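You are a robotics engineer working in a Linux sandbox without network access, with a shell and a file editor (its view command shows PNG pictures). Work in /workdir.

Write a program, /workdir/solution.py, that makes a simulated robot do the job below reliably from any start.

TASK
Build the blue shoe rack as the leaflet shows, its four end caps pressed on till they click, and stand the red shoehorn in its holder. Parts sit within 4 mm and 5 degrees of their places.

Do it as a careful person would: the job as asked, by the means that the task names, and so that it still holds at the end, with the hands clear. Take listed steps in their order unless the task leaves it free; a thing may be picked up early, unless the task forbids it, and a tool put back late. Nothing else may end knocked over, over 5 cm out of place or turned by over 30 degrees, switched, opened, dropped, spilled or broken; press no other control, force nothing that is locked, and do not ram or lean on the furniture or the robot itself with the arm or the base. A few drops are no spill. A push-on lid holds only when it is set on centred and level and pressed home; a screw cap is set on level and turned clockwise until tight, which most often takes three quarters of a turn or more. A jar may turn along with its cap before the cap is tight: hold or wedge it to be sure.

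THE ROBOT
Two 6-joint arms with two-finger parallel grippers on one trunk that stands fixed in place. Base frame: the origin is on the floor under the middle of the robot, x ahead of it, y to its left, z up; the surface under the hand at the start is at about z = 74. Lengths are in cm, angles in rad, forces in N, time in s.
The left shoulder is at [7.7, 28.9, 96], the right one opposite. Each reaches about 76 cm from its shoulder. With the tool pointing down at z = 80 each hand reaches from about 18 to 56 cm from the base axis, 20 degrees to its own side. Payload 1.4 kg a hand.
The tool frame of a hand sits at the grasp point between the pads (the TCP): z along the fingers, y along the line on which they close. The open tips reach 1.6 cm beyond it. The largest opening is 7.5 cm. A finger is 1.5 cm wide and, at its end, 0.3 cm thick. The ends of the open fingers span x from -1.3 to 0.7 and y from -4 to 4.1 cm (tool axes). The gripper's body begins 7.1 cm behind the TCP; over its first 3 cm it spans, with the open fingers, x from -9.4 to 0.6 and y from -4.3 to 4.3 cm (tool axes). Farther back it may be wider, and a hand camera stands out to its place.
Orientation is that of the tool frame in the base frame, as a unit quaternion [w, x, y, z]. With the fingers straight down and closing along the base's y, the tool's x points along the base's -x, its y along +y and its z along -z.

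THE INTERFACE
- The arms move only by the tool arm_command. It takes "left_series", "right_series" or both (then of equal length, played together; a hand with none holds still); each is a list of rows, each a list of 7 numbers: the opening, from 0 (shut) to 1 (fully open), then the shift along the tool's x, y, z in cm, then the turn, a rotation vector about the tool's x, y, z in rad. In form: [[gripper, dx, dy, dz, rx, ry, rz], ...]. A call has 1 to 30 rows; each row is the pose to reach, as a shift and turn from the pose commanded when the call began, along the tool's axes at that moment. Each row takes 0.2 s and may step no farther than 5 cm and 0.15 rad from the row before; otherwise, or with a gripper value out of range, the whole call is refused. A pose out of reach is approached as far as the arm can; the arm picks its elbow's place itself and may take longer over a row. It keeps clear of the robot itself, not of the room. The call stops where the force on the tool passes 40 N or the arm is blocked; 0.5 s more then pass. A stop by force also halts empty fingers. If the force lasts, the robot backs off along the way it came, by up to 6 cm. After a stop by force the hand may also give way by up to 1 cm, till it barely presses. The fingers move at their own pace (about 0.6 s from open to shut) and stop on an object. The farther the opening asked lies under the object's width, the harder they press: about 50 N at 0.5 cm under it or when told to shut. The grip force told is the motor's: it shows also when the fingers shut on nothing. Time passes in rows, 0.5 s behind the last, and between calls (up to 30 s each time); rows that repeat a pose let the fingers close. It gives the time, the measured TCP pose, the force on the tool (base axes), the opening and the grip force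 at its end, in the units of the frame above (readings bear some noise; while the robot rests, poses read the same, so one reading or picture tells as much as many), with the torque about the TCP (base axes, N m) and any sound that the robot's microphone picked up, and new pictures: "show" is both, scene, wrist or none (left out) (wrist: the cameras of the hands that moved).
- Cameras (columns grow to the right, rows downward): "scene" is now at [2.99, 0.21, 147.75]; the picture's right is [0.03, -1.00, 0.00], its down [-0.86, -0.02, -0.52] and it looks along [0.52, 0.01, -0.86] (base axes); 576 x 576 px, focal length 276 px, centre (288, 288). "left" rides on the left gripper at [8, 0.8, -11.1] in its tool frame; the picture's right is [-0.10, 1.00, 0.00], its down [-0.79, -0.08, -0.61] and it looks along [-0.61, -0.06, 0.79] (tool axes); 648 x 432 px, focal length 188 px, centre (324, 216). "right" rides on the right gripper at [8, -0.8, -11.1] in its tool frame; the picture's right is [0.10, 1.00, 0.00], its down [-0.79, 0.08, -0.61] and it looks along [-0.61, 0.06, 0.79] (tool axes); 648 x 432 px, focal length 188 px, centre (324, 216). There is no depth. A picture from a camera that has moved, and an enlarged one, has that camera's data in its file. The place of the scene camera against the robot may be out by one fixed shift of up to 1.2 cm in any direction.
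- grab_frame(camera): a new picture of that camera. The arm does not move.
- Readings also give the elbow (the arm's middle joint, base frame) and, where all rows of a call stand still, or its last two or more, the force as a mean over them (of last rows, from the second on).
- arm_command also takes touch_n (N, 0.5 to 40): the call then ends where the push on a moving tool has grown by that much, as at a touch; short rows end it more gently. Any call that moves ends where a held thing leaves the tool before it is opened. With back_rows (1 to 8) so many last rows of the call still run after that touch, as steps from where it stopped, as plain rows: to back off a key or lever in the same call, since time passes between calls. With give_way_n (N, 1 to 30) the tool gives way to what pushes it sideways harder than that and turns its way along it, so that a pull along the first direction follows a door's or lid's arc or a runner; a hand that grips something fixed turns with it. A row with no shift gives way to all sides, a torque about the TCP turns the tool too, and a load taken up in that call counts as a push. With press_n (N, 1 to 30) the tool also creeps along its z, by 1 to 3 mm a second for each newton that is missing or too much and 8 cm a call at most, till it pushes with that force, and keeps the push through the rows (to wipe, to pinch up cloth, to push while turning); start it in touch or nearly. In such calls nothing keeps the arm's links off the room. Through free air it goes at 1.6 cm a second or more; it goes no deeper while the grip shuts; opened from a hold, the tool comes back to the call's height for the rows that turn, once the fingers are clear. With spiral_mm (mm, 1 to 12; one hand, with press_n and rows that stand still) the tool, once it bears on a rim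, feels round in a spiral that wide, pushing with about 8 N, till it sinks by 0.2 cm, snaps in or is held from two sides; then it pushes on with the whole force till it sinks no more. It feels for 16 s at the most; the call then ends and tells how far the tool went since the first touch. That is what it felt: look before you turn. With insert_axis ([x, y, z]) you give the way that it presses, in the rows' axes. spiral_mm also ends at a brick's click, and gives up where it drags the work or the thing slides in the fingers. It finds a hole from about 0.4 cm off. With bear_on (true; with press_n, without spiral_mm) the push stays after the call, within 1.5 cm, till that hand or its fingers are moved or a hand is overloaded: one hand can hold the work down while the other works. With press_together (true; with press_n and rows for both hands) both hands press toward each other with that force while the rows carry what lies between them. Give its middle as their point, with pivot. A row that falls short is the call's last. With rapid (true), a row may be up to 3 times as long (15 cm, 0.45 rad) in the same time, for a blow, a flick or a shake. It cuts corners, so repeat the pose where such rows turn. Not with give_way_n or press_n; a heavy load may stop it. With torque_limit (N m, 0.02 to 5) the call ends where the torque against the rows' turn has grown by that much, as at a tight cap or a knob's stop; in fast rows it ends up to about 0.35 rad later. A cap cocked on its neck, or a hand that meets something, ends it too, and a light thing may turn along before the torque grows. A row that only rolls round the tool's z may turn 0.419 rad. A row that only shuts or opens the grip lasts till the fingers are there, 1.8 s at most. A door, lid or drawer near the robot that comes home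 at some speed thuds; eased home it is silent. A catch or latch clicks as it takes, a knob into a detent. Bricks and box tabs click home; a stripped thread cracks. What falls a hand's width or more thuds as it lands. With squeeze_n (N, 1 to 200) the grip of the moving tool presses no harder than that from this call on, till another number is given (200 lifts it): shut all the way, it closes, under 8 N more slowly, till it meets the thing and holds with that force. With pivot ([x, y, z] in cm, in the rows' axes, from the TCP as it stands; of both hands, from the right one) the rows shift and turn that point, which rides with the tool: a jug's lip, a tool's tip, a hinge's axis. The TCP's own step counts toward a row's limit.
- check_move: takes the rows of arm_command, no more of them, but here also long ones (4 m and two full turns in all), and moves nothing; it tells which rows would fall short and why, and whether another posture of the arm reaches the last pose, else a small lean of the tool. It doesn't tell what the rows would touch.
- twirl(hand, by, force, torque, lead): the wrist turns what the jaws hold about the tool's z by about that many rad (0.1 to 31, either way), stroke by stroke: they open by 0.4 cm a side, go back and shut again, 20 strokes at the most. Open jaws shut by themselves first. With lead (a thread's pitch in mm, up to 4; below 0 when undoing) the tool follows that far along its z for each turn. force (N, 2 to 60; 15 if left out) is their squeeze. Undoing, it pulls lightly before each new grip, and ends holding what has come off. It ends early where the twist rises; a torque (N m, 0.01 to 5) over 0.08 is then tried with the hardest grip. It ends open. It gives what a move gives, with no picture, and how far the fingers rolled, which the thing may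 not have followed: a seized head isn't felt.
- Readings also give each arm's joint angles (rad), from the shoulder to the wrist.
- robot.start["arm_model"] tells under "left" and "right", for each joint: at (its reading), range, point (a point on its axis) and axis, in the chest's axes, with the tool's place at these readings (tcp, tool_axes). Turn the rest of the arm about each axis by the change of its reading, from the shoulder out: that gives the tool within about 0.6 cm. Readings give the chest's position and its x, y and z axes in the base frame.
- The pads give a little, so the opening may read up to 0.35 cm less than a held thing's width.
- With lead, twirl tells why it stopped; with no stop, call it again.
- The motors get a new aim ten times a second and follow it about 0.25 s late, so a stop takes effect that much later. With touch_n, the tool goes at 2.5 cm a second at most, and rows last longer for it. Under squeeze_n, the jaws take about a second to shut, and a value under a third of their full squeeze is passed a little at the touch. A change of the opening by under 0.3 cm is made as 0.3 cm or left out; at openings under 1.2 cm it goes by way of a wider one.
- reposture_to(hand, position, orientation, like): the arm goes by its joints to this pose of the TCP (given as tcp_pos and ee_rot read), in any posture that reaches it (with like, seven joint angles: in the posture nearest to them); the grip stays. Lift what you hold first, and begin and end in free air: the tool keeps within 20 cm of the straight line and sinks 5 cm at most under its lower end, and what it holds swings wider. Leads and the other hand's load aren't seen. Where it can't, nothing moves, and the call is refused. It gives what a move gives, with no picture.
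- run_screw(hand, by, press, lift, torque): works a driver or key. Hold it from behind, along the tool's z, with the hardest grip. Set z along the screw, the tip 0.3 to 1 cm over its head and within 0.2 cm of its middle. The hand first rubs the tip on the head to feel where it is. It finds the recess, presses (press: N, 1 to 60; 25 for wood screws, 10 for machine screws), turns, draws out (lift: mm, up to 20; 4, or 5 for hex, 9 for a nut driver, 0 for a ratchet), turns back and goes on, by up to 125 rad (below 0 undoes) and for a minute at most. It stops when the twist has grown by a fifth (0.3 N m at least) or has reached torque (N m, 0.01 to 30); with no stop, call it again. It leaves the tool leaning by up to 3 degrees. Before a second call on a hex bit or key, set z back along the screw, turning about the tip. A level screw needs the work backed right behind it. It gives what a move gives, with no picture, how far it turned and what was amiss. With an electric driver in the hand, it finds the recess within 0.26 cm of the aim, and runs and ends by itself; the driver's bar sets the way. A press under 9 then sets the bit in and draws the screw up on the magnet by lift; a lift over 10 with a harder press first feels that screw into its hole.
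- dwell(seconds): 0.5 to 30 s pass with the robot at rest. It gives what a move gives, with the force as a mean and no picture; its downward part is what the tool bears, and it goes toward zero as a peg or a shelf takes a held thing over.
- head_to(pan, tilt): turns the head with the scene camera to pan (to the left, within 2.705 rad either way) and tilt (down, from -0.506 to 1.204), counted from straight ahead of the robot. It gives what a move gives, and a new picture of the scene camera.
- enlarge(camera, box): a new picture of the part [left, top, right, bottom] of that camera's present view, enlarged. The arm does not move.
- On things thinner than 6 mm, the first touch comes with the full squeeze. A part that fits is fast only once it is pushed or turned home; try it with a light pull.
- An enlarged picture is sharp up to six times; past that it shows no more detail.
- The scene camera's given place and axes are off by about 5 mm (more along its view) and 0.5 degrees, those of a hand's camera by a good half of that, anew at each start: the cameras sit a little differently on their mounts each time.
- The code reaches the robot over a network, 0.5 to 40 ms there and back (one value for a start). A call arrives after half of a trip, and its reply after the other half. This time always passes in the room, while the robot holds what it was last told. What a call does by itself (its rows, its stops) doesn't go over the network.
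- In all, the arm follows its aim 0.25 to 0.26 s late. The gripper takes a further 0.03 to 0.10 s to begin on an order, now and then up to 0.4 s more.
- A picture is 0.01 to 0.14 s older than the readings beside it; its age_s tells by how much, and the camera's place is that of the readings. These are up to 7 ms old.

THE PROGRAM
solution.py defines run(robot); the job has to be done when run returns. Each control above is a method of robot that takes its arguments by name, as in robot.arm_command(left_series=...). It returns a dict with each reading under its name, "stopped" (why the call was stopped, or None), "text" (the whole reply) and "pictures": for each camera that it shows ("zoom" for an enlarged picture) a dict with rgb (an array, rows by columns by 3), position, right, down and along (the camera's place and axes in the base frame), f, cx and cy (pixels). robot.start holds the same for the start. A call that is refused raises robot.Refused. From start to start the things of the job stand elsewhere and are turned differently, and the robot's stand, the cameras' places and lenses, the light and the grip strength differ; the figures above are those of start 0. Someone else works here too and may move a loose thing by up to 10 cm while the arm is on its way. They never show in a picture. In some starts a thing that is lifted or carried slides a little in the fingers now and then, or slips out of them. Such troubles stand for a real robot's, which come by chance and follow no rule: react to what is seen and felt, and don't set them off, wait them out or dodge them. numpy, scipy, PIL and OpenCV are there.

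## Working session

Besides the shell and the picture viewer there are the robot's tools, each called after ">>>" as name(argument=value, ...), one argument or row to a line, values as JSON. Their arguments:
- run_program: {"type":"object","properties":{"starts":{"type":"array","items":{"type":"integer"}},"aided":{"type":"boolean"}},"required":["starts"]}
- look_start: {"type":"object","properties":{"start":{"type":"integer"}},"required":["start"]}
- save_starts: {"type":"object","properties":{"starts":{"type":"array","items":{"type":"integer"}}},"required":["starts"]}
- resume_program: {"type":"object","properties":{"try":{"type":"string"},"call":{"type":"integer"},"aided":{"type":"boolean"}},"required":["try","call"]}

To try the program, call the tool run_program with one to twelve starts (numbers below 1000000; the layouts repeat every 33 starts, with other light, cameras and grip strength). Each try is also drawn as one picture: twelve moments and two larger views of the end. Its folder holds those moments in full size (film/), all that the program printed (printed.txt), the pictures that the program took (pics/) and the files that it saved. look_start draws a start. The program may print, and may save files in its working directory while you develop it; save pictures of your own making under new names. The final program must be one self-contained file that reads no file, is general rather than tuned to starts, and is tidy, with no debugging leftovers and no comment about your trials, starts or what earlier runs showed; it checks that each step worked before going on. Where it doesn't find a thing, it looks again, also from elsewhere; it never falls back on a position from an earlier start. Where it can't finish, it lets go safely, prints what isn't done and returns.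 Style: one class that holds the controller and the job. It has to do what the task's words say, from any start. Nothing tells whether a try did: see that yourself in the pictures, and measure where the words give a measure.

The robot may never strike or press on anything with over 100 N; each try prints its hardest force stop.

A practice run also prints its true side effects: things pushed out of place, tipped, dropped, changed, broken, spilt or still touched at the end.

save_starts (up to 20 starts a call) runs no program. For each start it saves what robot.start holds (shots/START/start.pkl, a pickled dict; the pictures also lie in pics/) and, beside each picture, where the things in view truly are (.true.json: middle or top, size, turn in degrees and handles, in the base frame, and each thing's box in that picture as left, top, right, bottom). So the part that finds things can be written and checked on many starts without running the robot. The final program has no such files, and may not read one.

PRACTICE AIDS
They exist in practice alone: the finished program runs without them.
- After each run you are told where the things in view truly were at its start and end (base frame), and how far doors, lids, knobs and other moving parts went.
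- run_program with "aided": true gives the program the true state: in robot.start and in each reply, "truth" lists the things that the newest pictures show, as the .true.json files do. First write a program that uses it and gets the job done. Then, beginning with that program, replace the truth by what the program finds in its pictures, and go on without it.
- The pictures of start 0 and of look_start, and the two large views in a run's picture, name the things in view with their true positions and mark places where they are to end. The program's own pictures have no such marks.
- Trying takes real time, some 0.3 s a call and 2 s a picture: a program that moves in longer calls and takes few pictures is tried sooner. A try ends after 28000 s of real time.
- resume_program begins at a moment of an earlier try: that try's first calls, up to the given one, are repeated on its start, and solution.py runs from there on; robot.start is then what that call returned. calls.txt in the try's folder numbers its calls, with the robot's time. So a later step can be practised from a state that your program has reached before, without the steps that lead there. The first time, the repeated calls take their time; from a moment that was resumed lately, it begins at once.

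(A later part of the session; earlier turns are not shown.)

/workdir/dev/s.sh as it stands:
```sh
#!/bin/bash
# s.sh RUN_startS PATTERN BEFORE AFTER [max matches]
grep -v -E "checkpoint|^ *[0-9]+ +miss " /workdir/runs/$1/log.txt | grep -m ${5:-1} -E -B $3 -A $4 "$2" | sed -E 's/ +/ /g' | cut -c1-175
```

View /workdir/pics/t.png

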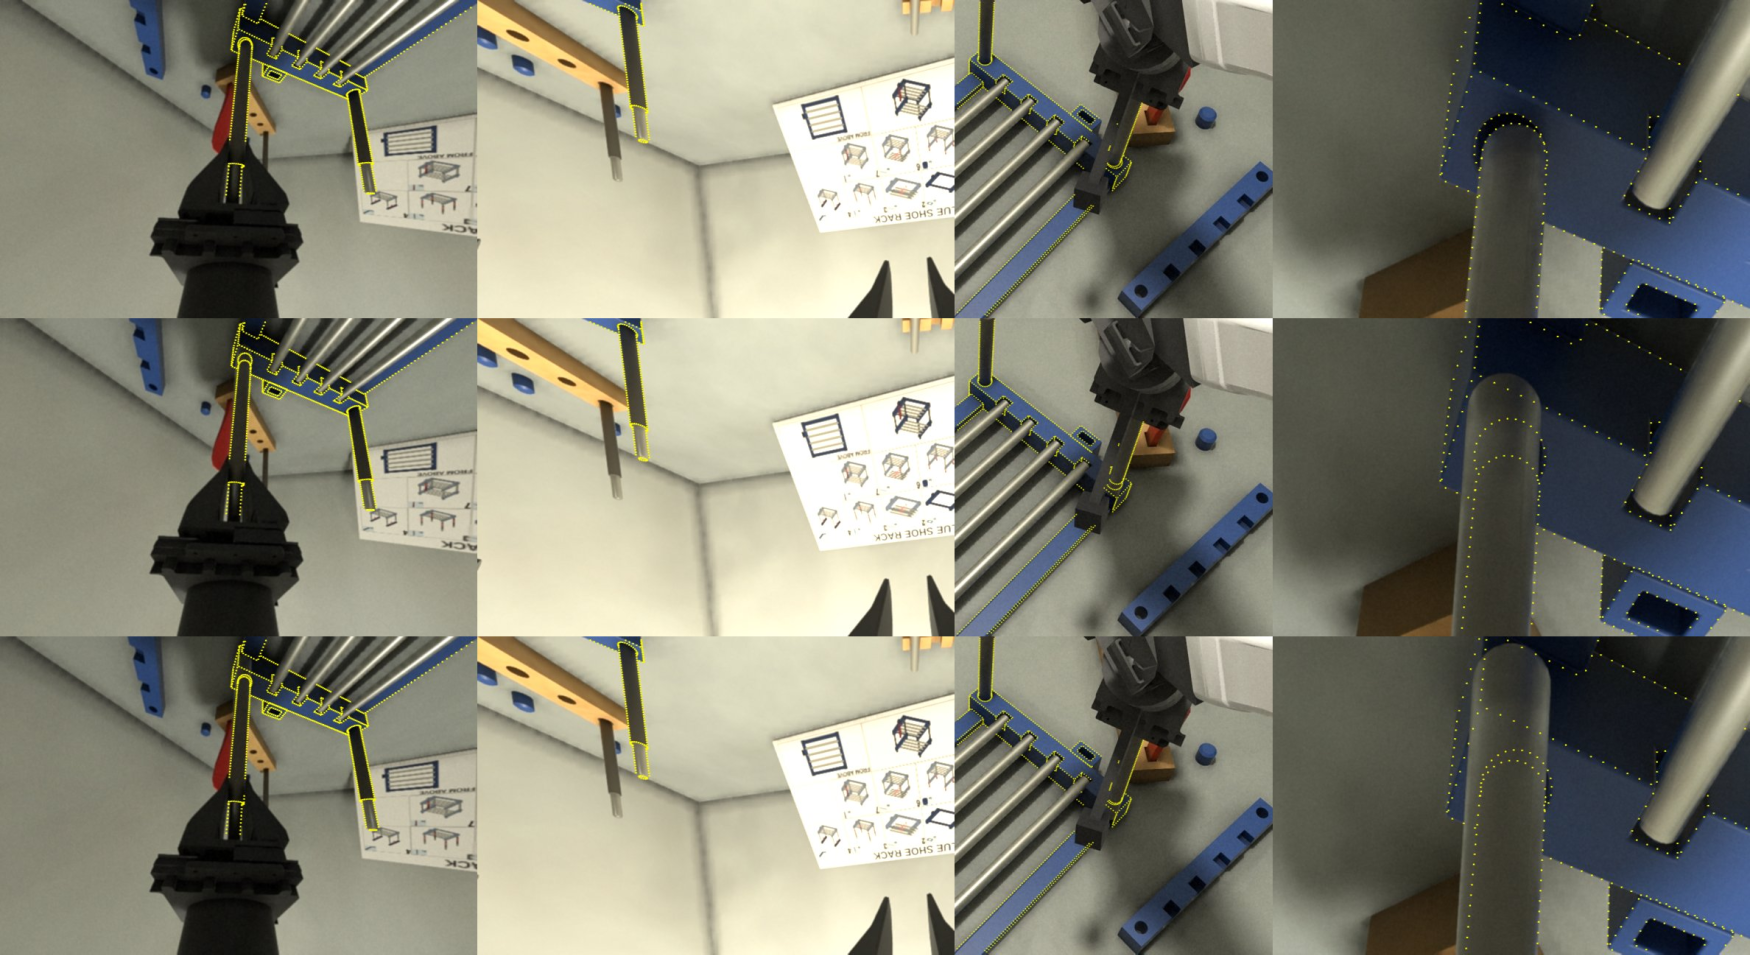

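```bash
cd /workdir && for s in 2 3 17; do echo == $s; grep -v checkpoint runs/020_start$s/log.txt | grep -B7 "Setback the rail does not sit" | sed -E 's/ +/ /g' | grep -E "LOWER|obs|miss|fingers" | cut -c1-175; done; echo; grep -E "FOOT\(|FAIL" runs/020_start2/log.txt | sed -E 's/ +/ /g' | cut -c1-110; for s in 5 10 19; do echo == $s; grep -E " pick |left the tool" runs/020_start$s/log.txt | sed '/left the tool/q' | sed -E 's/ +/ /g' | cut -c1-130; done;  dev/s.sh 020_start12 "not where it was" 4 16 | cut -c1-120
```

```text
== 2
 190 obs#29 OK FOOT 0.79/1467 RAIL 0.92/268 moved 0.04 0.03 | RAIL err [-0.4 0.36 0.01]
 190 miss 0.10 [-0.06 -0.07 0.17 0. -0.01 0.05]
 195 LOWER rail from [-0.06 -0.07 0.52 0. -0.01 0.4 ] got 0.75 of 1.3 trail [-0.04 0.07 0.56] F [0.2 0. 1.9] -> [-2.3 2.2 15.1]
 198 fingers 2.3 -> 2.29 F [-0.3 1.5 0.1]
 200 obs#30 OK FOOT 0.77/1665 RAIL 0.96/366 moved 0.07 0.60 | RAIL err [-0.34 0.4 -0.13]
 200 miss 0.96 [-0.09 0.06 0.1 -0.03 0.14 0.95]
== 3
 96 miss 0.14 [-0.13 -0.06 0.09 -0.09 -0.05 0.06]
 103 LOWER rail from [-0.09 0.03 0.18 0.01 0.04 0.22] got 0.81 of 1.3 trail [-0.09 0.01 0.49] F [-7.5 4.9 -0.4] -> [ 4. -2.6 11.2]
 106 fingers 2.3 -> 2.28 F [-0.7 1.3 0.2]
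 108 obs#20 OK FOOT 0.86/1427 RAIL 0.94/365 moved 0.13 0.70 | RAIL err [0.05 0.26 0.03]
 108 miss 1.15 [-0.02 0.04 0.03 -0.01 0.07 1.14]
== 17
 398 miss 0.23 [-0.17 -0.16 -0.03 -0.16 -0.16 -0.02]
 407 LOWER rail from [-0.09 0.05 0.34 -0.05 0.09 0.35] got 0.82 of 1.3 trail [-0.11 0.14 0.48] F [-3.2 4.8 0.8] -> [ 2.9 -4.6 11.5]
 408 fingers 2.3 -> 2.27 F [-4.1 3.2 2.3]
 410 obs#51 OK FOOT 0.81/1441 RAIL 0.98/341 moved 0.12 0.71 | RAIL err [ 0.02 -0.11 -0.07]
 410 miss 0.99 [-0.11 0.16 0.97 -0.16 0.13 0.19]
 452 obs#64 OK FOOT 0.80/1490 RAIL 0.92/237 moved 0.10 0.01 | RAIL err [ 0.19 -0.19 -0.12]
 452 miss 0.10 [-0.07 0.07 0.09 -0.06 0.08 0.07]
 458 LOWER rail from [-0.07 0.07 0.44 -0.06 0.08 0.42] got 0.92 of 1.3 trail [-0.05 0.11 0.38] F [-3.9 -1.9 0.6] -> [-0.8 -2.5 5.9]
 459 fingers 2.3 -> 2.27 F [-0.6 -0.7 1.8]
 461 obs#65 OK FOOT 0.81/1700 RAIL 0.91/362 moved 0.14 0.60 | RAIL err [ 0.07 -0.08 -0.07]
 461 miss 0.79 [ 0.09 0.14 0.78 -0.06 0.03 0.18]
 500 obs#77 OK FOOT 0.79/1488 RAIL 0.91/238 moved 0.09 0.02 | RAIL err [ 0.14 -0.12 -0.21]
 500 miss 0.06 [-0.01 0.04 0.05 -0.02 0.03 0.13]
 506 LOWER rail from [-0.01 0.04 0.4 -0.02 0.03 0.48] got 0.96 of 1.3 trail [-0.13 0.11 0.33] F [ 0. -0.5 2.4] -> [-1.1 -1.4 9. ]
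 508 fingers 2.3 -> 2.27 F [ 0.1 -0.5 2.1]
 510 obs#78 OK FOOT 0.80/1692 RAIL 0.95/356 moved 0.11 0.59 | RAIL err [ 0.08 -0.08 -0.17]
 510 miss 0.79 [-0.02 0.12 0.78 -0.12 0.04 0.18]

 19 find FOOT(40.5 -3.8 74.0|100) => True
 174 obs#26 FAIL FOOT 0.04/1511 RAIL 0.92/271 moved 0.00 0.00 | RAIL err [-10. 2.49 0.01]
 195 let_go left FOOT(28.3 -1.1 74.0|-47) c104
 238 let_go left FOOT(28.3 -1.1 74.0|-47) c142
 285 let_go left FOOT(28.3 -1.1 74.0|-47) c177
 354 let_go left FOOT(28.3 -1.1 74.0|-47) c220
 405 let_go left FOOT(28.3 -1.1 74.0|-47) c252
 474 let_go right FOOT(28.3 -1.1 74.0|-47) c289
 540 let_go right FOOT(28.3 -1.1 74.0|-47) c325
== 5
 55 pick Plan(0.0 right FRAME@(41.4 -15.8 76.2|h3 t0 l0) ->(25.0 -34.0 74.0|0)) c30
 94 pick Plan(0.8 right FRAME@(44.1 -20.5 76.2|h2 t10 l0) ->(59.0 -18.0 74.0|-60)) c49
 133 pick Plan(2.9 right FOOT@(33.3 0.3 76.5|h-74 t0 l0) ->(38.9 -4.7 74.0|-50)) c68
 178 pick Plan(0.3 left RAIL@(48.7 31.3 76.6|h16 t10 l-0) ->(43.5 -0.9 77.0|-50)) c89
 229 pick Plan(0.3 left RAIL@(47.8 34.3 76.6|h16 t10 l0) ->(40.5 -3.5 77.0|-50)) c123
 276 pick Plan(0.3 left RAIL@(49.5 28.4 76.6|h16 t10 l-0) ->(34.3 -8.7 77.0|-50)) c154
 327 pick Plan(0.3 left RAIL@(46.9 37.3 76.6|h16 t10 l-0) ->(37.4 -6.1 77.0|-50)) c187
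 379 pick Plan(3.6 right CAP@(40.3 -25.7 76.0|h-75 t30 l0) ->(25.0 -16.0 74.0|0)) c219
 442 pick Plan(0.7 right POST@(47.2 -33.9 88.5|h-1 t28 l-0) ->(55.1 -8.8 74.8|-50)) c242
 508 pick Plan(0.7 right POST@(51.9 -34.0 88.5|h-1 t28 l-0) ->(37.6 11.8 74.8|-50)) c280
 578 pick Plan(0.7 right POST@(56.6 -34.0 88.5|h-1 t28 l-0) ->(40.2 -21.4 74.8|-50)) c327
 642 pick Plan(1.1 right POST@(61.3 -34.2 88.0|h29 t36 l-0) ->(22.7 -0.8 74.8|-50)) c365
 722 pick Plan(0.7 right FRAME@(58.9 -18.1 76.2|h31 t20 l0) ->(47.8 -15.1 89.8|-50)) c415
 778 pick Plan(0.7 right FRAME@(25.3 -33.7 76.2|h-90 t20 l0) ->(30.2 5.6 89.9|131)) c457
 804 cmd 7 {} at [ 25.28 -33.31 80.67] lag [-0.15 0.17 1.59] F [-0.7 1.4 -0.9] w 0.0 stopped in row 4 (right hand): the held thing
== 10
 60 pick Plan(0.4 right FRAME@(52.2 -11.7 76.2|h7 t10 l0) ->(25.0 -34.0 74.0|0)) c29
 118 pick Plan(0.4 left FOOT@(38.8 2.6 76.5|h-85 t20 l0) ->(38.0 -3.4 74.0|-113)) c52
 166 pick Plan(-0.0 left FOOT@(43.1 9.4 76.5|h-23 t0 l0) ->(38.9 -4.7 74.0|-50)) c72
 200 pick Plan(0.3 left RAIL@(47.7 42.0 76.6|h-24 t10 l0) ->(43.7 -1.3 77.0|-50)) c90
 251 pick Plan(0.3 left RAIL@(46.4 39.2 76.6|h-24 t10 l0) ->(40.8 -3.9 77.0|-50)) c123
 301 pick Plan(0.3 left RAIL@(45.1 36.4 76.6|h-24 t10 l0) ->(34.8 -9.1 77.0|-50)) c158
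 360 pick Plan(0.3 left RAIL@(42.6 30.6 76.6|h-24 t10 l0) ->(37.8 -6.5 77.0|-50)) c193
 415 pick Plan(0.7 right POST@(42.0 -29.5 88.5|h4 t28 l-0) ->(55.6 -9.2 74.8|-50)) c226
 494 pick Plan(0.7 right POST@(46.7 -29.2 88.5|h4 t28 l-0) ->(38.0 11.5 74.8|-50)) c271
 567 pick Plan(0.7 right POST@(51.4 -28.9 88.5|h4 t28 l-0) ->(40.6 -21.7 74.8|-50)) c315
 636 pick Plan(0.7 right POST@(56.2 -28.6 88.5|h49 t28 l0) ->(23.1 -1.1 74.8|-50)) c354
 729 pick Plan(1.3 right FRAME@(64.0 -19.6 76.1|h-1 t30 l0) ->(48.2 -15.5 89.8|-49)) c404
 758 cmd 24 {} at [ 63.33 -19.85 86.51] lag [-10.49 1.92 12.71] F [ 1.6 -0.1 -1.4] w 0.0 stopped in row 7 (right hand): the held t
== 19
 57 pick Plan(0.0 left FOOT@(32.8 -1.9 76.5|h-80 t0 l0) ->(38.0 -2.1 74.0|-54)) c28
 96 pick Plan(0.3 left RAIL@(48.8 25.5 76.6|h4 t10 l-0) ->(43.1 1.0 77.0|-54)) c47
 147 pick Plan(0.3 left RAIL@(48.5 28.7 76.6|h4 t10 l0) ->(40.0 -1.5 77.0|-54)) c81
 167 cmd 24 {} at [48.5 22.55 81.38] lag [ -7.12 -20.57 1.48] F [ 0.7 -0.1 0. ] w 0.0 stopped in row 7 (left hand): the held thing
 852 fit_part end cap(13.5 9.8 18.4|0) c524
 852 pick Plan(3.8 right CAP@(41.2 -41.1 76.0|h-0 t30 l0) ->(55.3 -7.6 92.4|-50)) c524
 852 path right 2 to (38.7 -41.1 80.3|h-0 t30 l-0) gaps [2.5 2.5]
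 862 obs#98 FAIL CAP 0.00/158 moved 0.00 
 862 !! Setback the end cap is not where it was
 862 !! Setback the end cap is not where it was
 862 review c527
 862 path right 2 to (36.0 -31.0 114.0|h0 t54 l0) gaps [2.5 2.5]
 871 obs#99 OK FOOT 0.85/1145 moved 0.00 
 871 obs#100 OK TRAY 0.81/988 moved 0.01 
 871 obs#101 OK STAND 1.00/282 moved 0.00 
 871 obs#102 FAIL CAP 0.00/173 moved 0.00 
 871 obs#103 OK CAP 0.95/174 moved 0.00 
 871 obs#104 OK CAP 0.89/173 moved 0.00 
 871 find CAP(0.0 0.0 0.0|0) None => False
 871 fit_part end cap(13.5 9.8 18.4|0) c536
 871 pick Plan(5.2 right CAP@(37.9 -29.8 75.8|h-15 t44 l0) ->(55.3 -7.6 92.4|-50)) c536
 871 path right 3 to (34.6 -28.9 79.4|h-15 t44 l-0) gaps [2.5 2.43]
 884 obs#105 OK CAP 0.99/151 moved 0.09 
 886 settle x1 [-0.02 -0.13 -0.01]
 888 obs#106 FAIL CAP 0.43/141 moved 0.00 
```

```bash
cd /workdir && ls && wc -l src/*.py dev/*.py && cat dev/build.sh && nproc && free -g
```

```text
__pycache__
all.py
dev
old
pics
runs
shots
solution.py
src
start0
   118 src/a_geom.py
   161 src/b_shapes.py
   346 src/c_fit.py
   157 src/d_kin.py
    69 src/e_find.py
   179 src/e_plan.py
   661 src/f_job.py
    43 dev/base.py
   143 dev/debug.py
    59 dev/dims.py
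    47 dev/dims2.py
    14 dev/e1.py
   241 dev/e2.py
    46 dev/e3.py
    51 dev/e_post.py
    28 dev/e_rep.py
     7 dev/ed.py
    37 dev/exp.py
    20 dev/f1.py
    14 dev/h1.py
    17 dev/h2.py
    29 dev/kin_fit.py
    33 dev/lint.py
    10 dev/load.py
    12 dev/mont.py
     6 dev/o.py
    22 dev/p1.py
    23 dev/r1.py
    15 dev/r2.py
     5 dev/r3.py
    18 dev/rect.py
    16 dev/t1.py
    43 dev/t10.py
    21 dev/t2.py
    15 dev/t3.py
    24 dev/t4.py
    17 dev/t5.py
    24 dev/t6.py
    27 dev/t7.py
    25 dev/t8.py
    20 dev/t9.py
    16 dev/vis.py
    26 dev/x1.py
    18 dev/x1p.py
    11 dev/x1q.py
  2934 total
#!/bin/bash
cd /workdir; cat src/[a-f]_*.py > solution.py
if [ "$1" = dev ]; then cat dev/debug.py >> solution.py; shift; for l in "$@"; do echo "$l" >> solution.py; done; fi
python3 -m py_compile solution.py && wc -l solution.py && python3 dev/lint.py
2
               total        used        free      shared  buff/cache   available
Mem:               3           0           2           0           0           3
Swap:              0           0           0
```

```bash
cd /workdir && sed -n 1,480p src/f_job.py
```

```text
# ---------------------------------------------------------------- the job

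TRIES = 4
Plan = namedtuple("Plan", "cost arm part grip goal")


class Setback(Exception):
    """A step went wrong, and may be tried again after a new look at the table."""


def camera_pose(picture):
    axes = np.stack([picture[name] for name in ("right", "down", "along")], 1)
    return pose(picture["position"], Rotation.from_matrix(axes).as_matrix())


def obstacle(T, low, high):
    return Body(T, Shape("grey", [(low, high)], solids=[corners(low, high)]))


class ShoeRack:
    """Controls the robot and does the job."""
    NUDGED = (0.25, 0.25, 0, 0, 0, 0.015)
    LEANING = (0.08, 0.08, 0.03, 0.02, 0.07, 0.03)
    ROUGH = (1.0, 1.0, 0, 0, 0, 0.06)
    SLID = np.array([0.2, 0.02, 0.2, 0.004, 0.03, 0.004])
    WORK, WORK_RANGE = np.array([38.0, -6.0, -0.87]), np.array([4.0, 6.0, 0.35])

    def __init__(self, robot):
        self.robot, self.belief, self.reply = robot, Belief(), robot.start
        self.left, self.right = self.arms = [Arm(side, robot.start["arm_model"][side]) for side in ("left", "right")]
        self.head, self.lenses = self.belief.add(Body(np.eye(4)), (0.7, 0.7, 0.9, 0.009, 0.009, 0.009)), {}
        for arm in self.arms:
            self.belief.add(arm, Arm.SPREAD)
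            self.belief.add(arm.camera, (0.25, 0.25, 0.25, 0.005, 0.005, 0.005))
            arm.take_readings(robot.start, self.belief)
            arm.aim = arm.read
            arm.camera.T = inv(arm.read) @ camera_pose(robot.start["pictures"][arm.side])
            self.lenses[arm.side] = View(robot.start["pictures"][arm.side], arm.camera)
        self.scenery = [obstacle(np.eye(4), (-20, -48, 0), (16.5, 48, 90))]
        self.things, self.steps = [], leaflet_steps()
        self.seats = list(itertools.chain(*self.steps.values()))
        self.foot = self.tray = self.stand = None
        self.clicked = False

    # ------------------------------------------------------------ moving

    def command(self, arm, reads):
        """Sends the tool through poses, given as its readings should show them, and tells whether it got through."""
        rows = np.c_[np.full(len(reads), arm.opening / arm.WIDEST), gap(arm.aim, np.array(reads))]
        self.reply = reply = self.robot.arm_command(**{arm.side + "_series": rows.tolist()})
        arm.take_readings(reply, self.belief)
        arm.aim = arm.read if reply["stopped"] else reads[-1]
        self.clicked |= bool(re.search("heard.*(snap|click)", reply["text"]))
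        if arm.held and arm.width < arm.held.kind.width - 0.45:
            part, arm.held = arm.held, None
            self.lose(part)
            raise Setback("the %s slipped out of the fingers" % part.kind.name)
        return not reply["stopped"]

    def follow(self, arm, poses, trust=1.0):
        """Sends the tool through true poses. Later moves make up for a share, trust, of what it ends up trailing by."""
        reads, stations = [arm.aim], arm.read_pose(np.array([*poses, poses[-1], poses[-1]]))
        self.need(size(gap(stations[-1], poses[-1])[:3]) < 12 and arm.inverse(poses[-1])[1] > -0.3, "a pose is out of reach")
        for read in stations:
            reads += between(reads[-1], read, 4.0, 0.12)
        arrived = all(self.command(arm, reads[k:k + 24]) for k in range(1, len(reads), 24))
        arm.allow_for_trailing(trust)
        return arrived

    def move(self, arm, T, pace=1.5, trust=1.0):
        """Moves the tool straight to a pose, by pace cm a row."""
        return self.follow(arm, between(arm.true_pose(arm.aim), T, pace, 0.06), trust)

    def settle(self, arm, T, within, points=((0, 0, 0),)):
        """Brings the tool to a pose exactly, so that some points of its frame miss their places by less than within.

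        Friction makes each joint trail its command. It trails by about the same amount each time it arrives from
        the same side, so the tool comes from above with every joint, as it does when it goes on downward.
        """
        q, above = arm.inverse(np.array([T, raised(T, 1.3)]))[0]
        extra = np.sign(above - q + 0.003) * np.maximum(arm.PLAY - np.abs(above - q), 0)
        dip = (apply(T, points) - apply(arm.forward(q + extra), points))[:, 2].max()
        above = above + (above - q) * max(dip, 0) / 1.3
        back = above + extra - q
        if size(gap(arm.T, T)[:3]) > 3:
            self.move(arm, raised(T, 1.0))
        for _ in range(5):
            self.follow(arm, arm.forward([above, *(q + share * back for share in (1, 1, 0.7, 0.45, 0.25, 0.1, 0))]), 0)
            miss = size((apply(arm.T, points) - apply(T, points)) * [1, 1, 0.3]).max()
            arm.allow_for_trailing(np.interp(miss, (0.12, 0.35), (0.4, 0.9)))
            if miss < within:
                break

    def travel(self, arm, q):
        """Takes the arm round all obstacles to the joint angles q, with the other arm parked."""
        other = self.arms[arm is self.left]
        if size((other.joints() - other.park) * other.STRIDE) > 6 and q is not arm.park:
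            self.travel(other, other.park)
        route = self.room(arm, [arm.held]).path(arm, arm.joints(), q, arm.hand_balls())
        if route is None:
            raise Setback("no free way for the %s arm" % arm.side)
        joints = []
        for a, b in chain(list(route)):
            count = int(max(size((b - a) * arm.STRIDE) / 2.6, np.abs(b - a).sum() / 0.085)) + 3
            share = np.arange(1, count + 1) / count
            joints += [a + s * (b - a) for s in share - 0.06 * np.sin(2 * np.pi * share)]
        if not self.follow(arm, arm.forward(joints)):
            raise Setback("the %s arm was stopped on its way" % arm.side)

    def go(self, arm, T):
        self.travel(arm, arm.inverse(T)[0])

    def park(self):
        for arm in self.arms:
            if size((arm.joints() - arm.park) * arm.STRIDE) > 6:
                self.travel(arm, arm.park)

    def set_fingers(self, arm, opening):
        arm.opening = opening
        self.command(arm, [arm.aim] * 5)

    def room(self, arm, without=(), imagined=(), least=Room.ROOMY):
        """What the arm has to keep clear of while the other one is parked."""
        other = self.arms[arm is self.left]
        balls = other.balls(other.park)
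        bodies = [body for body in self.things if body not in without]
        return Room(bodies + self.scenery + list(imagined), balls[balls[:, 3] > 1], least)

    # ------------------------------------------------------------ looking

    def view(self, arm=None, around=None, border=0.0):
        """A picture from an arm's camera, or else the head's, enlarged round some points if they are given."""
        name = arm.side if arm else "scene"
        lens = self.lenses[name]
        if around is None:
            picture = self.robot.grab_frame(camera=name)["pictures"][name]
        else:
            pixels, depth = lens.project(np.reshape(around, (-1, 3)))
            half = ((np.ptp(pixels, axis=0) / 2 + border * lens.f / max(depth.min(), 3)) / lens.size).max()
            half = np.ceil(np.clip(half, 1 / 12, 1 / 2) * 72) / 72 * lens.size
            centre = np.clip((pixels.min(0) + pixels.max(0)) / 2, half, lens.size - half).round()
            picture = self.robot.enlarge(camera=name, box=np.r_[centre - half, centre + half].round().tolist())["pictures"]["zoom"]
        balls = np.vstack([each.balls(each.joints()) for each in self.arms if each is not arm])
        return View(picture, lens.camera, self.things + ([arm, *arm.fingers] if arm else []), balls)

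    def observe(self, views, targets, landmarks=()):
        """Fits the targets and landmarks to the views, and keeps the result if every target matches."""
        fit = Fit(self.belief, views, list(dict.fromkeys([*targets, *landmarks]))).solve(*targets)
        matched = all(fit.share(body) > body.shape.match * (0.6 if body.parent in self.arms else 1) for body in targets)
        fit.accept() if matched else fit.undo()
        return matched

    def add(self, shape, T=np.eye(4), parent=None, kind=None, spread=(0,) * 6):
        self.things.append(self.belief.add(Body(T, shape, parent, kind), spread))
        return self.things[-1]

    def lose(self, part):
        """Gives up on where a part is, so that it is looked for anew."""
        part.put(part.world())
        if part is not self.foot:
            self.things.remove(part)

    def riders(self, body):
        return [thing for thing in self.things if body in thing.lineage()]

    def find(self, body, view, arm=None):
        """Searches a view of the table for a body that lies on it, and fits it in an enlarged picture."""
        family = self.riders(body)
        chart = Chart(view, [thing for thing in self.things if thing not in family] + self.scenery[2:3])
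        yaws = [0.0] if body.shape is CAP else degrees(0, 175, 5)
        for score, T in chart.places(body.shape, np.eye(4), yaws, 3):
            if score < 0.25:
                break
            body.put(T)
            zoom, shares = self.view(arm, body.hull(), 5), []
            targets = [thing for thing in family if thing.kind is not RAILS]
            guesses = [T] if body.shape in (CAP, TRAY) else [T, T @ turned(2, np.pi)]
            for guess in guesses:
                body.put(guess)
                self.belief.doubt(body, self.ROUGH, afresh=True)
                fit = Fit(self.belief, [zoom], targets).search().refine()
                shares.append(fit.share())
                fit.undo()
            body.put(guesses[np.argmax(shares)])
            self.belief.doubt(body, self.ROUGH, afresh=True)
            if self.observe([zoom], [body], targets):
                return True
        return False

    def overlook(self, arm, point, side=0.0):
        """Takes an arm's camera to where it looks down on a point of the table, and gives its view."""
        heading = np.arctan2(*(point[:2] - arm.base[:2])[::-1]) + side
        tools = np.array([tool((*(point[:2] - back * np.array([np.cos(yaw), np.sin(yaw)])), TABLE + 25), yaw, tilt)
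                          for yaw in heading + np.radians([0, -20, 20]) for back in (12, 6, 18, 26) for tilt in (0, 0.3)])
        self.go(arm, tools[self.room(arm).strain(arm, tools, arm.opening).argmin()])
        return self.view(arm)

    def loose(self, kind):
        return [thing for thing in self.things if thing.kind is kind and thing not in self.seated(kind)]

    def seated(self, *kinds):
        return [seat.part for seat in self.seats if seat.part and seat.kind in kinds]

    def discover(self, kind, count, view, arm=None):
        """Adds parts of a kind that lie in view, until so many are known."""
        while sum(thing.kind is kind for thing in self.things) < count:
            if not self.find(self.add(kind.shape, kind=kind), view, arm):
                self.things.pop()
                break

    def survey(self):
        """Raises the arms out of the head's view, finds the things, and learns how the hands' cameras sit."""
        picture = self.robot.head_to(pan=0.0, tilt=0.95)["pictures"]["scene"]
        self.head.T, self.lenses["scene"] = camera_pose(picture), View(picture, self.head)
        for arm in self.arms:
            self.move(arm, raised(arm.T, max(0, TABLE + 30 - arm.T[2, 3])), 3)
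        self.park()
        for arm in self.arms:
            self.observe([self.view(arm, np.vstack([finger.hull()[:4] for finger in arm.fingers]), 2)], arm.fingers)
        view = self.view()
        self.foot = self.add(FOOT, kind=BASES)
        self.need(self.find(self.foot, view), "the foot is not to be seen")
        self.tray = self.add(TRAY)
        for y in TRAY_SLOTS:
            self.add(RAIL, pose((0, y, 2.0)) @ LYING, self.tray, RAILS, (0.02, 0.03, 0.05, 0.002, 0.002, 0))
        self.need(self.find(self.tray, view), "the rails are not to be seen")
        self.stand = self.add(STAND)
        self.add(HORN, flat(STAND_SLOTS[0], 0, STAND_FLOOR, -np.pi / 2), self.stand, HORNS, self.LEANING)
        for x in STAND_SLOTS[1:]:
            self.add(POST, pose((x, 0, STAND_FLOOR)), self.stand, POSTS, (0.04, 0.04, 0.02, 0.004, 0.004, 0))
        self.need(self.find(self.stand, view), "the posts are not to be seen")
        chart = Chart(view, self.things)
        edge, half = chart.leaflet()
        self.scenery += [obstacle(chart.wall(self.stand.hull()[:, 1].min())[1], (-60, -30, 0), (60, 0.5, 100)),
                         obstacle(edge, (0, -half, 0), (20, half, 35)),
                         obstacle(flat(45, self.tray.hull()[:, 1].max() + 6, TABLE), (-30, 0, 0), (50, 40, 18))]
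        self.discover(FRAMES, 2, view)
        self.discover(CAPS, 4, view)
        for arm, holder in zip(self.arms, (self.tray, self.stand)):
            for target in (self.foot, holder):
                self.observe([self.overlook(arm, target.middle())], [target], [self.foot, holder, *self.loose(FRAMES)])

    def review(self):
        """Parks the arms, checks that the things on the table are where they were, and finds those that are not."""
        self.park()
        view, moved = self.view(), []
        for body in [thing for thing in self.things if thing.parent is None]:
            self.belief.doubt(body, self.NUDGED)
            if view.in_sight(body) and not self.observe([self.view(None, body.hull(), 4)], [body]):
                moved.append(body)
        self.things = [thing for thing in self.things if thing not in moved or thing.kind in (None, BASES)]
        for body in moved:
            if body in self.things:
                self.need(self.find(body, view), "the foot, the rails or the posts are no longer to be seen")
        self.discover(FRAMES, 2, view)
        self.discover(CAPS, 4, view)

    def look_for(self, kind):
        """Searches for a missing frame or cap with the hands' cameras, from one side after another."""
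        count = len(self.seated(kind)) + 1
        for point in ((55, -28), (58, -5), (50, 15), (35, -35), (32, 20), (68, -35), (68, 5)):
            if not self.loose(kind):
                arm = self.arms[point[1] < 0]
                self.discover(kind, count, self.overlook(arm, np.array(point, float)), arm)

    @staticmethod
    def need(condition, otherwise):
        if not condition:
            raise Setback(otherwise)

    # ------------------------------------------------------------ planning

    def plans(self, part, goals, imagined=(), without=()):
        """For each goal pose, the cheapest way for one arm to take the part there with one grip."""
        kind, best = part.kind, [Plan(np.inf, None, part, None, goal) for goal in goals]
        for arm in self.arms:
            room = self.room(arm, [part, *without], imagined)
            costs, tools = room.stances(arm, kind, part.world(), kind.opening)
            costs = costs + kind.costs
            for k, goal in enumerate(goals if np.isfinite(costs).any() else ()):
                total = costs + room.stances(arm, kind, goal, kind.slack, costs < costs.min() + 8)[0]
                if total.min() < best[k].cost:
                    best[k] = Plan(total.min(), arm, part, inv(part.world()) @ tools[total.argmin()], goal)
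        return best

    def handiness(self, part, imagined=(), without=()):
        """The least cost at which an arm could take hold of the part."""
        kind, rooms = part.kind, {arm: self.room(arm, [part, *without], imagined) for arm in self.arms}
        return min((room.stances(arm, kind, part.world(), kind.opening)[0] + kind.costs).min() for arm, room in rooms.items())

    def free_spots(self, part, imagined, count):
        """Poses in which the part could lie on the table with room round it, the handiest first."""
        yaws = [0.0] if part.kind is CAPS else degrees(0, 340, 20)
        x, y, yaw = (grid.ravel() for grid in np.meshgrid(np.arange(25, 62, 2.0), np.arange(-48, 40, 2.0), yaws))
        spots = flat(x, y, TABLE, yaw) @ part.kind.rests[0]
        points = apply(spots, part.shape.balls[:, :3])
        room = Room([body for body in self.things if body is not part] + self.scenery + list(imagined))
        space = (room.distance(points) - part.shape.balls[:, 3]).min(1)
        ranks = np.hypot(x - 34, y + 28) / 10 + np.maximum(6 - space, 0)
        ranks[(space < 1.8) | (points[..., 0].min(1) < 24)] = np.inf
        chosen = []
        while len(chosen) < count and np.isfinite(ranks.min()):
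            k = ranks.argmin()
            chosen.append(spots[k])
            ranks[(np.hypot(x - x[k], y - y[k]) < 7) & (yaw == yaw[k])] = np.inf
        return chosen

    def stopover(self, part, goals, imagined=()):
        """The cheapest way to lay the part on the table so that it can go on to one of the goals from there."""
        best, least = None, np.inf
        for plan in sorted(self.plans(part, self.free_spots(part, imagined, 60)), key=lambda plan: plan.cost):
            if plan.cost < least:
                ghost = Body(plan.goal, part.shape, kind=part.kind)
                cost = plan.cost + min(onward.cost for onward in self.plans(ghost, goals, imagined, [part]))
                if cost < least - 0.5:
                    best, least = plan, cost
        return least, best

    # ------------------------------------------------------------ handling

    def landmarks(self, part):
        root = part.lineage()[-1]
        return [root] if part.kind is RAILS and root is self.tray else [part, root]

    def pick(self, plan):
        """Takes hold of a part, steered by the hand's camera, and lifts it."""
        arm, part, kind = plan.arm, plan.part, plan.part.kind
        arm.opening = kind.opening
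        self.go(arm, part.world() @ plan.grip @ BACK_OFF)
        self.belief.doubt(part.lineage()[-1], self.NUDGED)
        targets = self.landmarks(part)
        if kind is HORNS:
            self.belief.doubt(part, self.LEANING, part.world())
        for _ in range(3):
            self.need(self.observe([self.view(arm)], targets[:1], targets), "the %s is not where it was" % kind.name)
            miss = size(gap(arm.T, part.world() @ plan.grip @ BACK_OFF)[:3])
            self.settle(arm, part.world() @ plan.grip @ BACK_OFF, 0.2)
            if miss < 1:
                break
        self.need(self.move(arm, raised(part.world() @ plan.grip, 0.15)), "the hand was stopped at the %s" % kind.name)
        self.observe([self.view(arm)], targets[:1], targets)
        if size(gap(arm.T, part.world() @ plan.grip)[:3]) > 0.22:
            self.settle(arm, part.world() @ plan.grip, 0.15)
        self.set_fingers(arm, 0)
        self.need(abs(arm.width - kind.width) < 0.6, "the fingers missed the %s" % kind.name)
        arm.held = part
        self.belief.attach(part, arm)
        miss = gap(np.eye(4), part.T @ plan.grip)
        part.T = step(miss * [1, 0, 1, 0, 1, 0]) @ inv(plan.grip)
        self.belief.doubt(part, (0.03, 0.05, 0.03, 0.015, 0.01, 0.015), arm.T)
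        self.need(self.move(arm, raised(arm.T, kind.rise)), "the %s could not be lifted" % kind.name)

    def let_go(self, arm, parent):
        part, arm.held = arm.held, None
        self.set_fingers(arm, part.kind.slack)
        self.belief.attach(part, parent)
        self.move(arm, arm.T @ BACK_OFF)

    def best_turn(self, arm, goal):
        """The goal pose of the held part, turned so that the arm reaches it best."""
        part = arm.held
        goals = goal @ part.kind.turns
        costs = self.room(arm, [part], least=Room.TIGHT).station(arm, part.kind, goals @ inv(part.T), part.kind.slack)
        if not np.isfinite(costs).any():
            self.put_away(arm)
            raise Setback("the %s needs a new grip" % part.kind.name)
        return goals[costs.argmin()]

    def set_down(self, arm, goal):
        """Lays the held part on the table at a pose."""
        part, goal = arm.held, self.best_turn(arm, goal)
        self.go(arm, raised(goal, part.kind.rise) @ inv(part.T))
        self.belief.doubt(part, self.SLID, arm.T)
        self.observe([self.view(arm)], [part])
        self.move(arm, raised(goal, 1.2) @ inv(part.T))
        self.move(arm, raised(goal, 0.05) @ inv(part.T), 0.5, trust=0)
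        self.let_go(arm, None)
        part.put(goal)
        self.belief.doubt(part, (0.5, 0.5, 0, 0, 0, 0.03), afresh=True)
        self.need(self.observe([self.view(arm)], [part]), "the %s did not come to lie as meant" % part.kind.name)

    def shift(self, plan):
        """Moves a part to another place on the table."""
        self.pick(plan)
        self.belief.doubt(plan.part, (0.1, 0.1, 0.1, 0.05, 0.03, 0.02), plan.arm.T)
        self.observe([self.view(plan.arm)], [plan.part])
        self.set_down(plan.arm, plan.goal)

    def put_away(self, arm):
        """Lays the held part on any free spot that the arm reaches with its present grip."""
        part = arm.held
        spots = np.array(self.free_spots(part, (), 200))[:, None] @ part.kind.turns[None, ::3]
        costs = self.room(arm, [part]).station(arm, part.kind, spots @ inv(part.T), part.kind.slack)
        self.need(np.isfinite(costs).any(), "there is no room to lay the %s down" % part.kind.name)
        self.set_down(arm, spots.reshape(-1, 4, 4)[costs.argmin()])

    # ------------------------------------------------------------ fitting parts to the rack

    def place_of(self, seat):
        """The pose of a seat in the room, moved along with the parts that bear it."""
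        T = self.foot.T @ seat.T
        bearers = [each for each in self.seats if each.kind is seat.bearer and each.part]
        if not bearers:
            return T
        meant, actual = apply(raised(T, seat.kind.depth), seat.kind.joints), []
        for point in meant:
            bearer = min(bearers, key=lambda each: size((self.foot.T @ each.T)[:2, 3] - point[:2]))
            actual.append(apply(bearer.part.world() @ inv(self.foot.T @ bearer.T), point))
        (ax, ay, _), (bx, by, _) = meant[-1] - meant[0], actual[-1] - actual[0]
        yaw = np.arctan2(ax * by - ay * bx, ax * bx + ay * by)
        return pose(T[:3, 3] + np.mean(actual - meant, 0), spin(2, yaw) @ T[:3, :3])

    def watch(self, arm, part):
        """Fits a part at its seat, and the rack, to pictures from both hands and the head."""
        joints = apply(part.world(), part.kind.joints)
        views = [self.view(arm), self.view(self.arms[arm is self.left], joints, 12)]
        views += [self.view(None, joint, 6) for joint in joints]
        if part.kind is not RAILS:
            views += [self.view(arm, joint, 3.5) for joint in joints]
        return self.observe(views, [self.foot, part], self.seated(POSTS, FRAMES))

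    def jolt(self, share):
        """Allows for the rack having been pushed or shaken."""
        self.belief.doubt(self.foot, share * np.array(self.NUDGED))
        for post in self.seated(POSTS):
            self.belief.doubt(post, share * np.array([0.01, 0.01, 0, 0.008, 0.008, 0]), post.world())
        for frame in self.seated(FRAMES):
            self.belief.doubt(frame, share * np.array([0.12, 0.12, 0, 0, 0, 0.008]))

    @staticmethod
    def miss(part, T, upward=1.0):
        """How far the points at which a part meets the rack are from where the pose T has them, at the most."""
        here, there = apply(part.world(), part.kind.joints), apply(T, part.kind.joints)
        return min(size((here - ends) * [1, 1, upward]).max() for ends in (there, there[::-1]))

    def line_up(self, arm, over):
        """Brings the held part, by sight, to hover exactly at the mouth of its seat. over gives its pose at a height."""
        part, kind = arm.held, arm.held.kind
        for _ in range(5):
            self.belief.doubt(part, 0.1 * self.SLID, arm.T)
            if not self.watch(arm, part):
                self.belief.doubt(part, 4 * self.SLID, arm.T)
                self.jolt(4)
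                self.need(self.watch(arm, part), "the %s and its seat are not to be seen" % kind.name)
            hover = over(kind.depth + 0.35)
            miss = self.miss(part, hover, 0.3)
            if miss > kind.play:
                self.settle(arm, hover @ inv(part.T), kind.play, apply(part.T, kind.joints))
            if miss < 0.25:
                break
        self.need(miss < 0.8, "the %s cannot be lined up with its seat" % kind.name)

    def lower(self, arm, over):
        """Lowers the held part toward its seat until it meets something, and tells how deep it got."""
        part, kind = arm.held, arm.held.kind
        for depth in np.minimum((0.15 + kind.shove, 0.7 + kind.shove, 2.2, 3.2, np.inf), kind.depth):
            self.move(arm, over(kind.depth - depth) @ inv(part.T), 0.25, trust=0)
            reached = over(kind.depth)[2, 3] - part.world()[2, 3]
            if depth == kind.depth or depth - reached > kind.shove * (1 + 0.3 * depth):
                return reached

    def insert(self, arm, seat):
        """Sets the held part lightly on its seat, again and again until it sinks in."""
        part, kind = arm.held, arm.held.kind
        upright = self.place_of(seat)
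        offset = inv(upright) @ self.best_turn(arm, upright @ kind.release)

        def over(height):
            return raised(self.place_of(seat) @ offset, height)

        self.go(arm, over(kind.rise) @ inv(part.T))
        for doubt in [1] + [0.5] * 19:
            self.jolt(doubt)
            self.belief.doubt(part, doubt * self.SLID, arm.T)
            self.line_up(arm, over)
            if self.lower(arm, over) > kind.caught:
                return
            self.move(arm, over(kind.depth + 1.2) @ inv(part.T), 0.8, trust=0)
```

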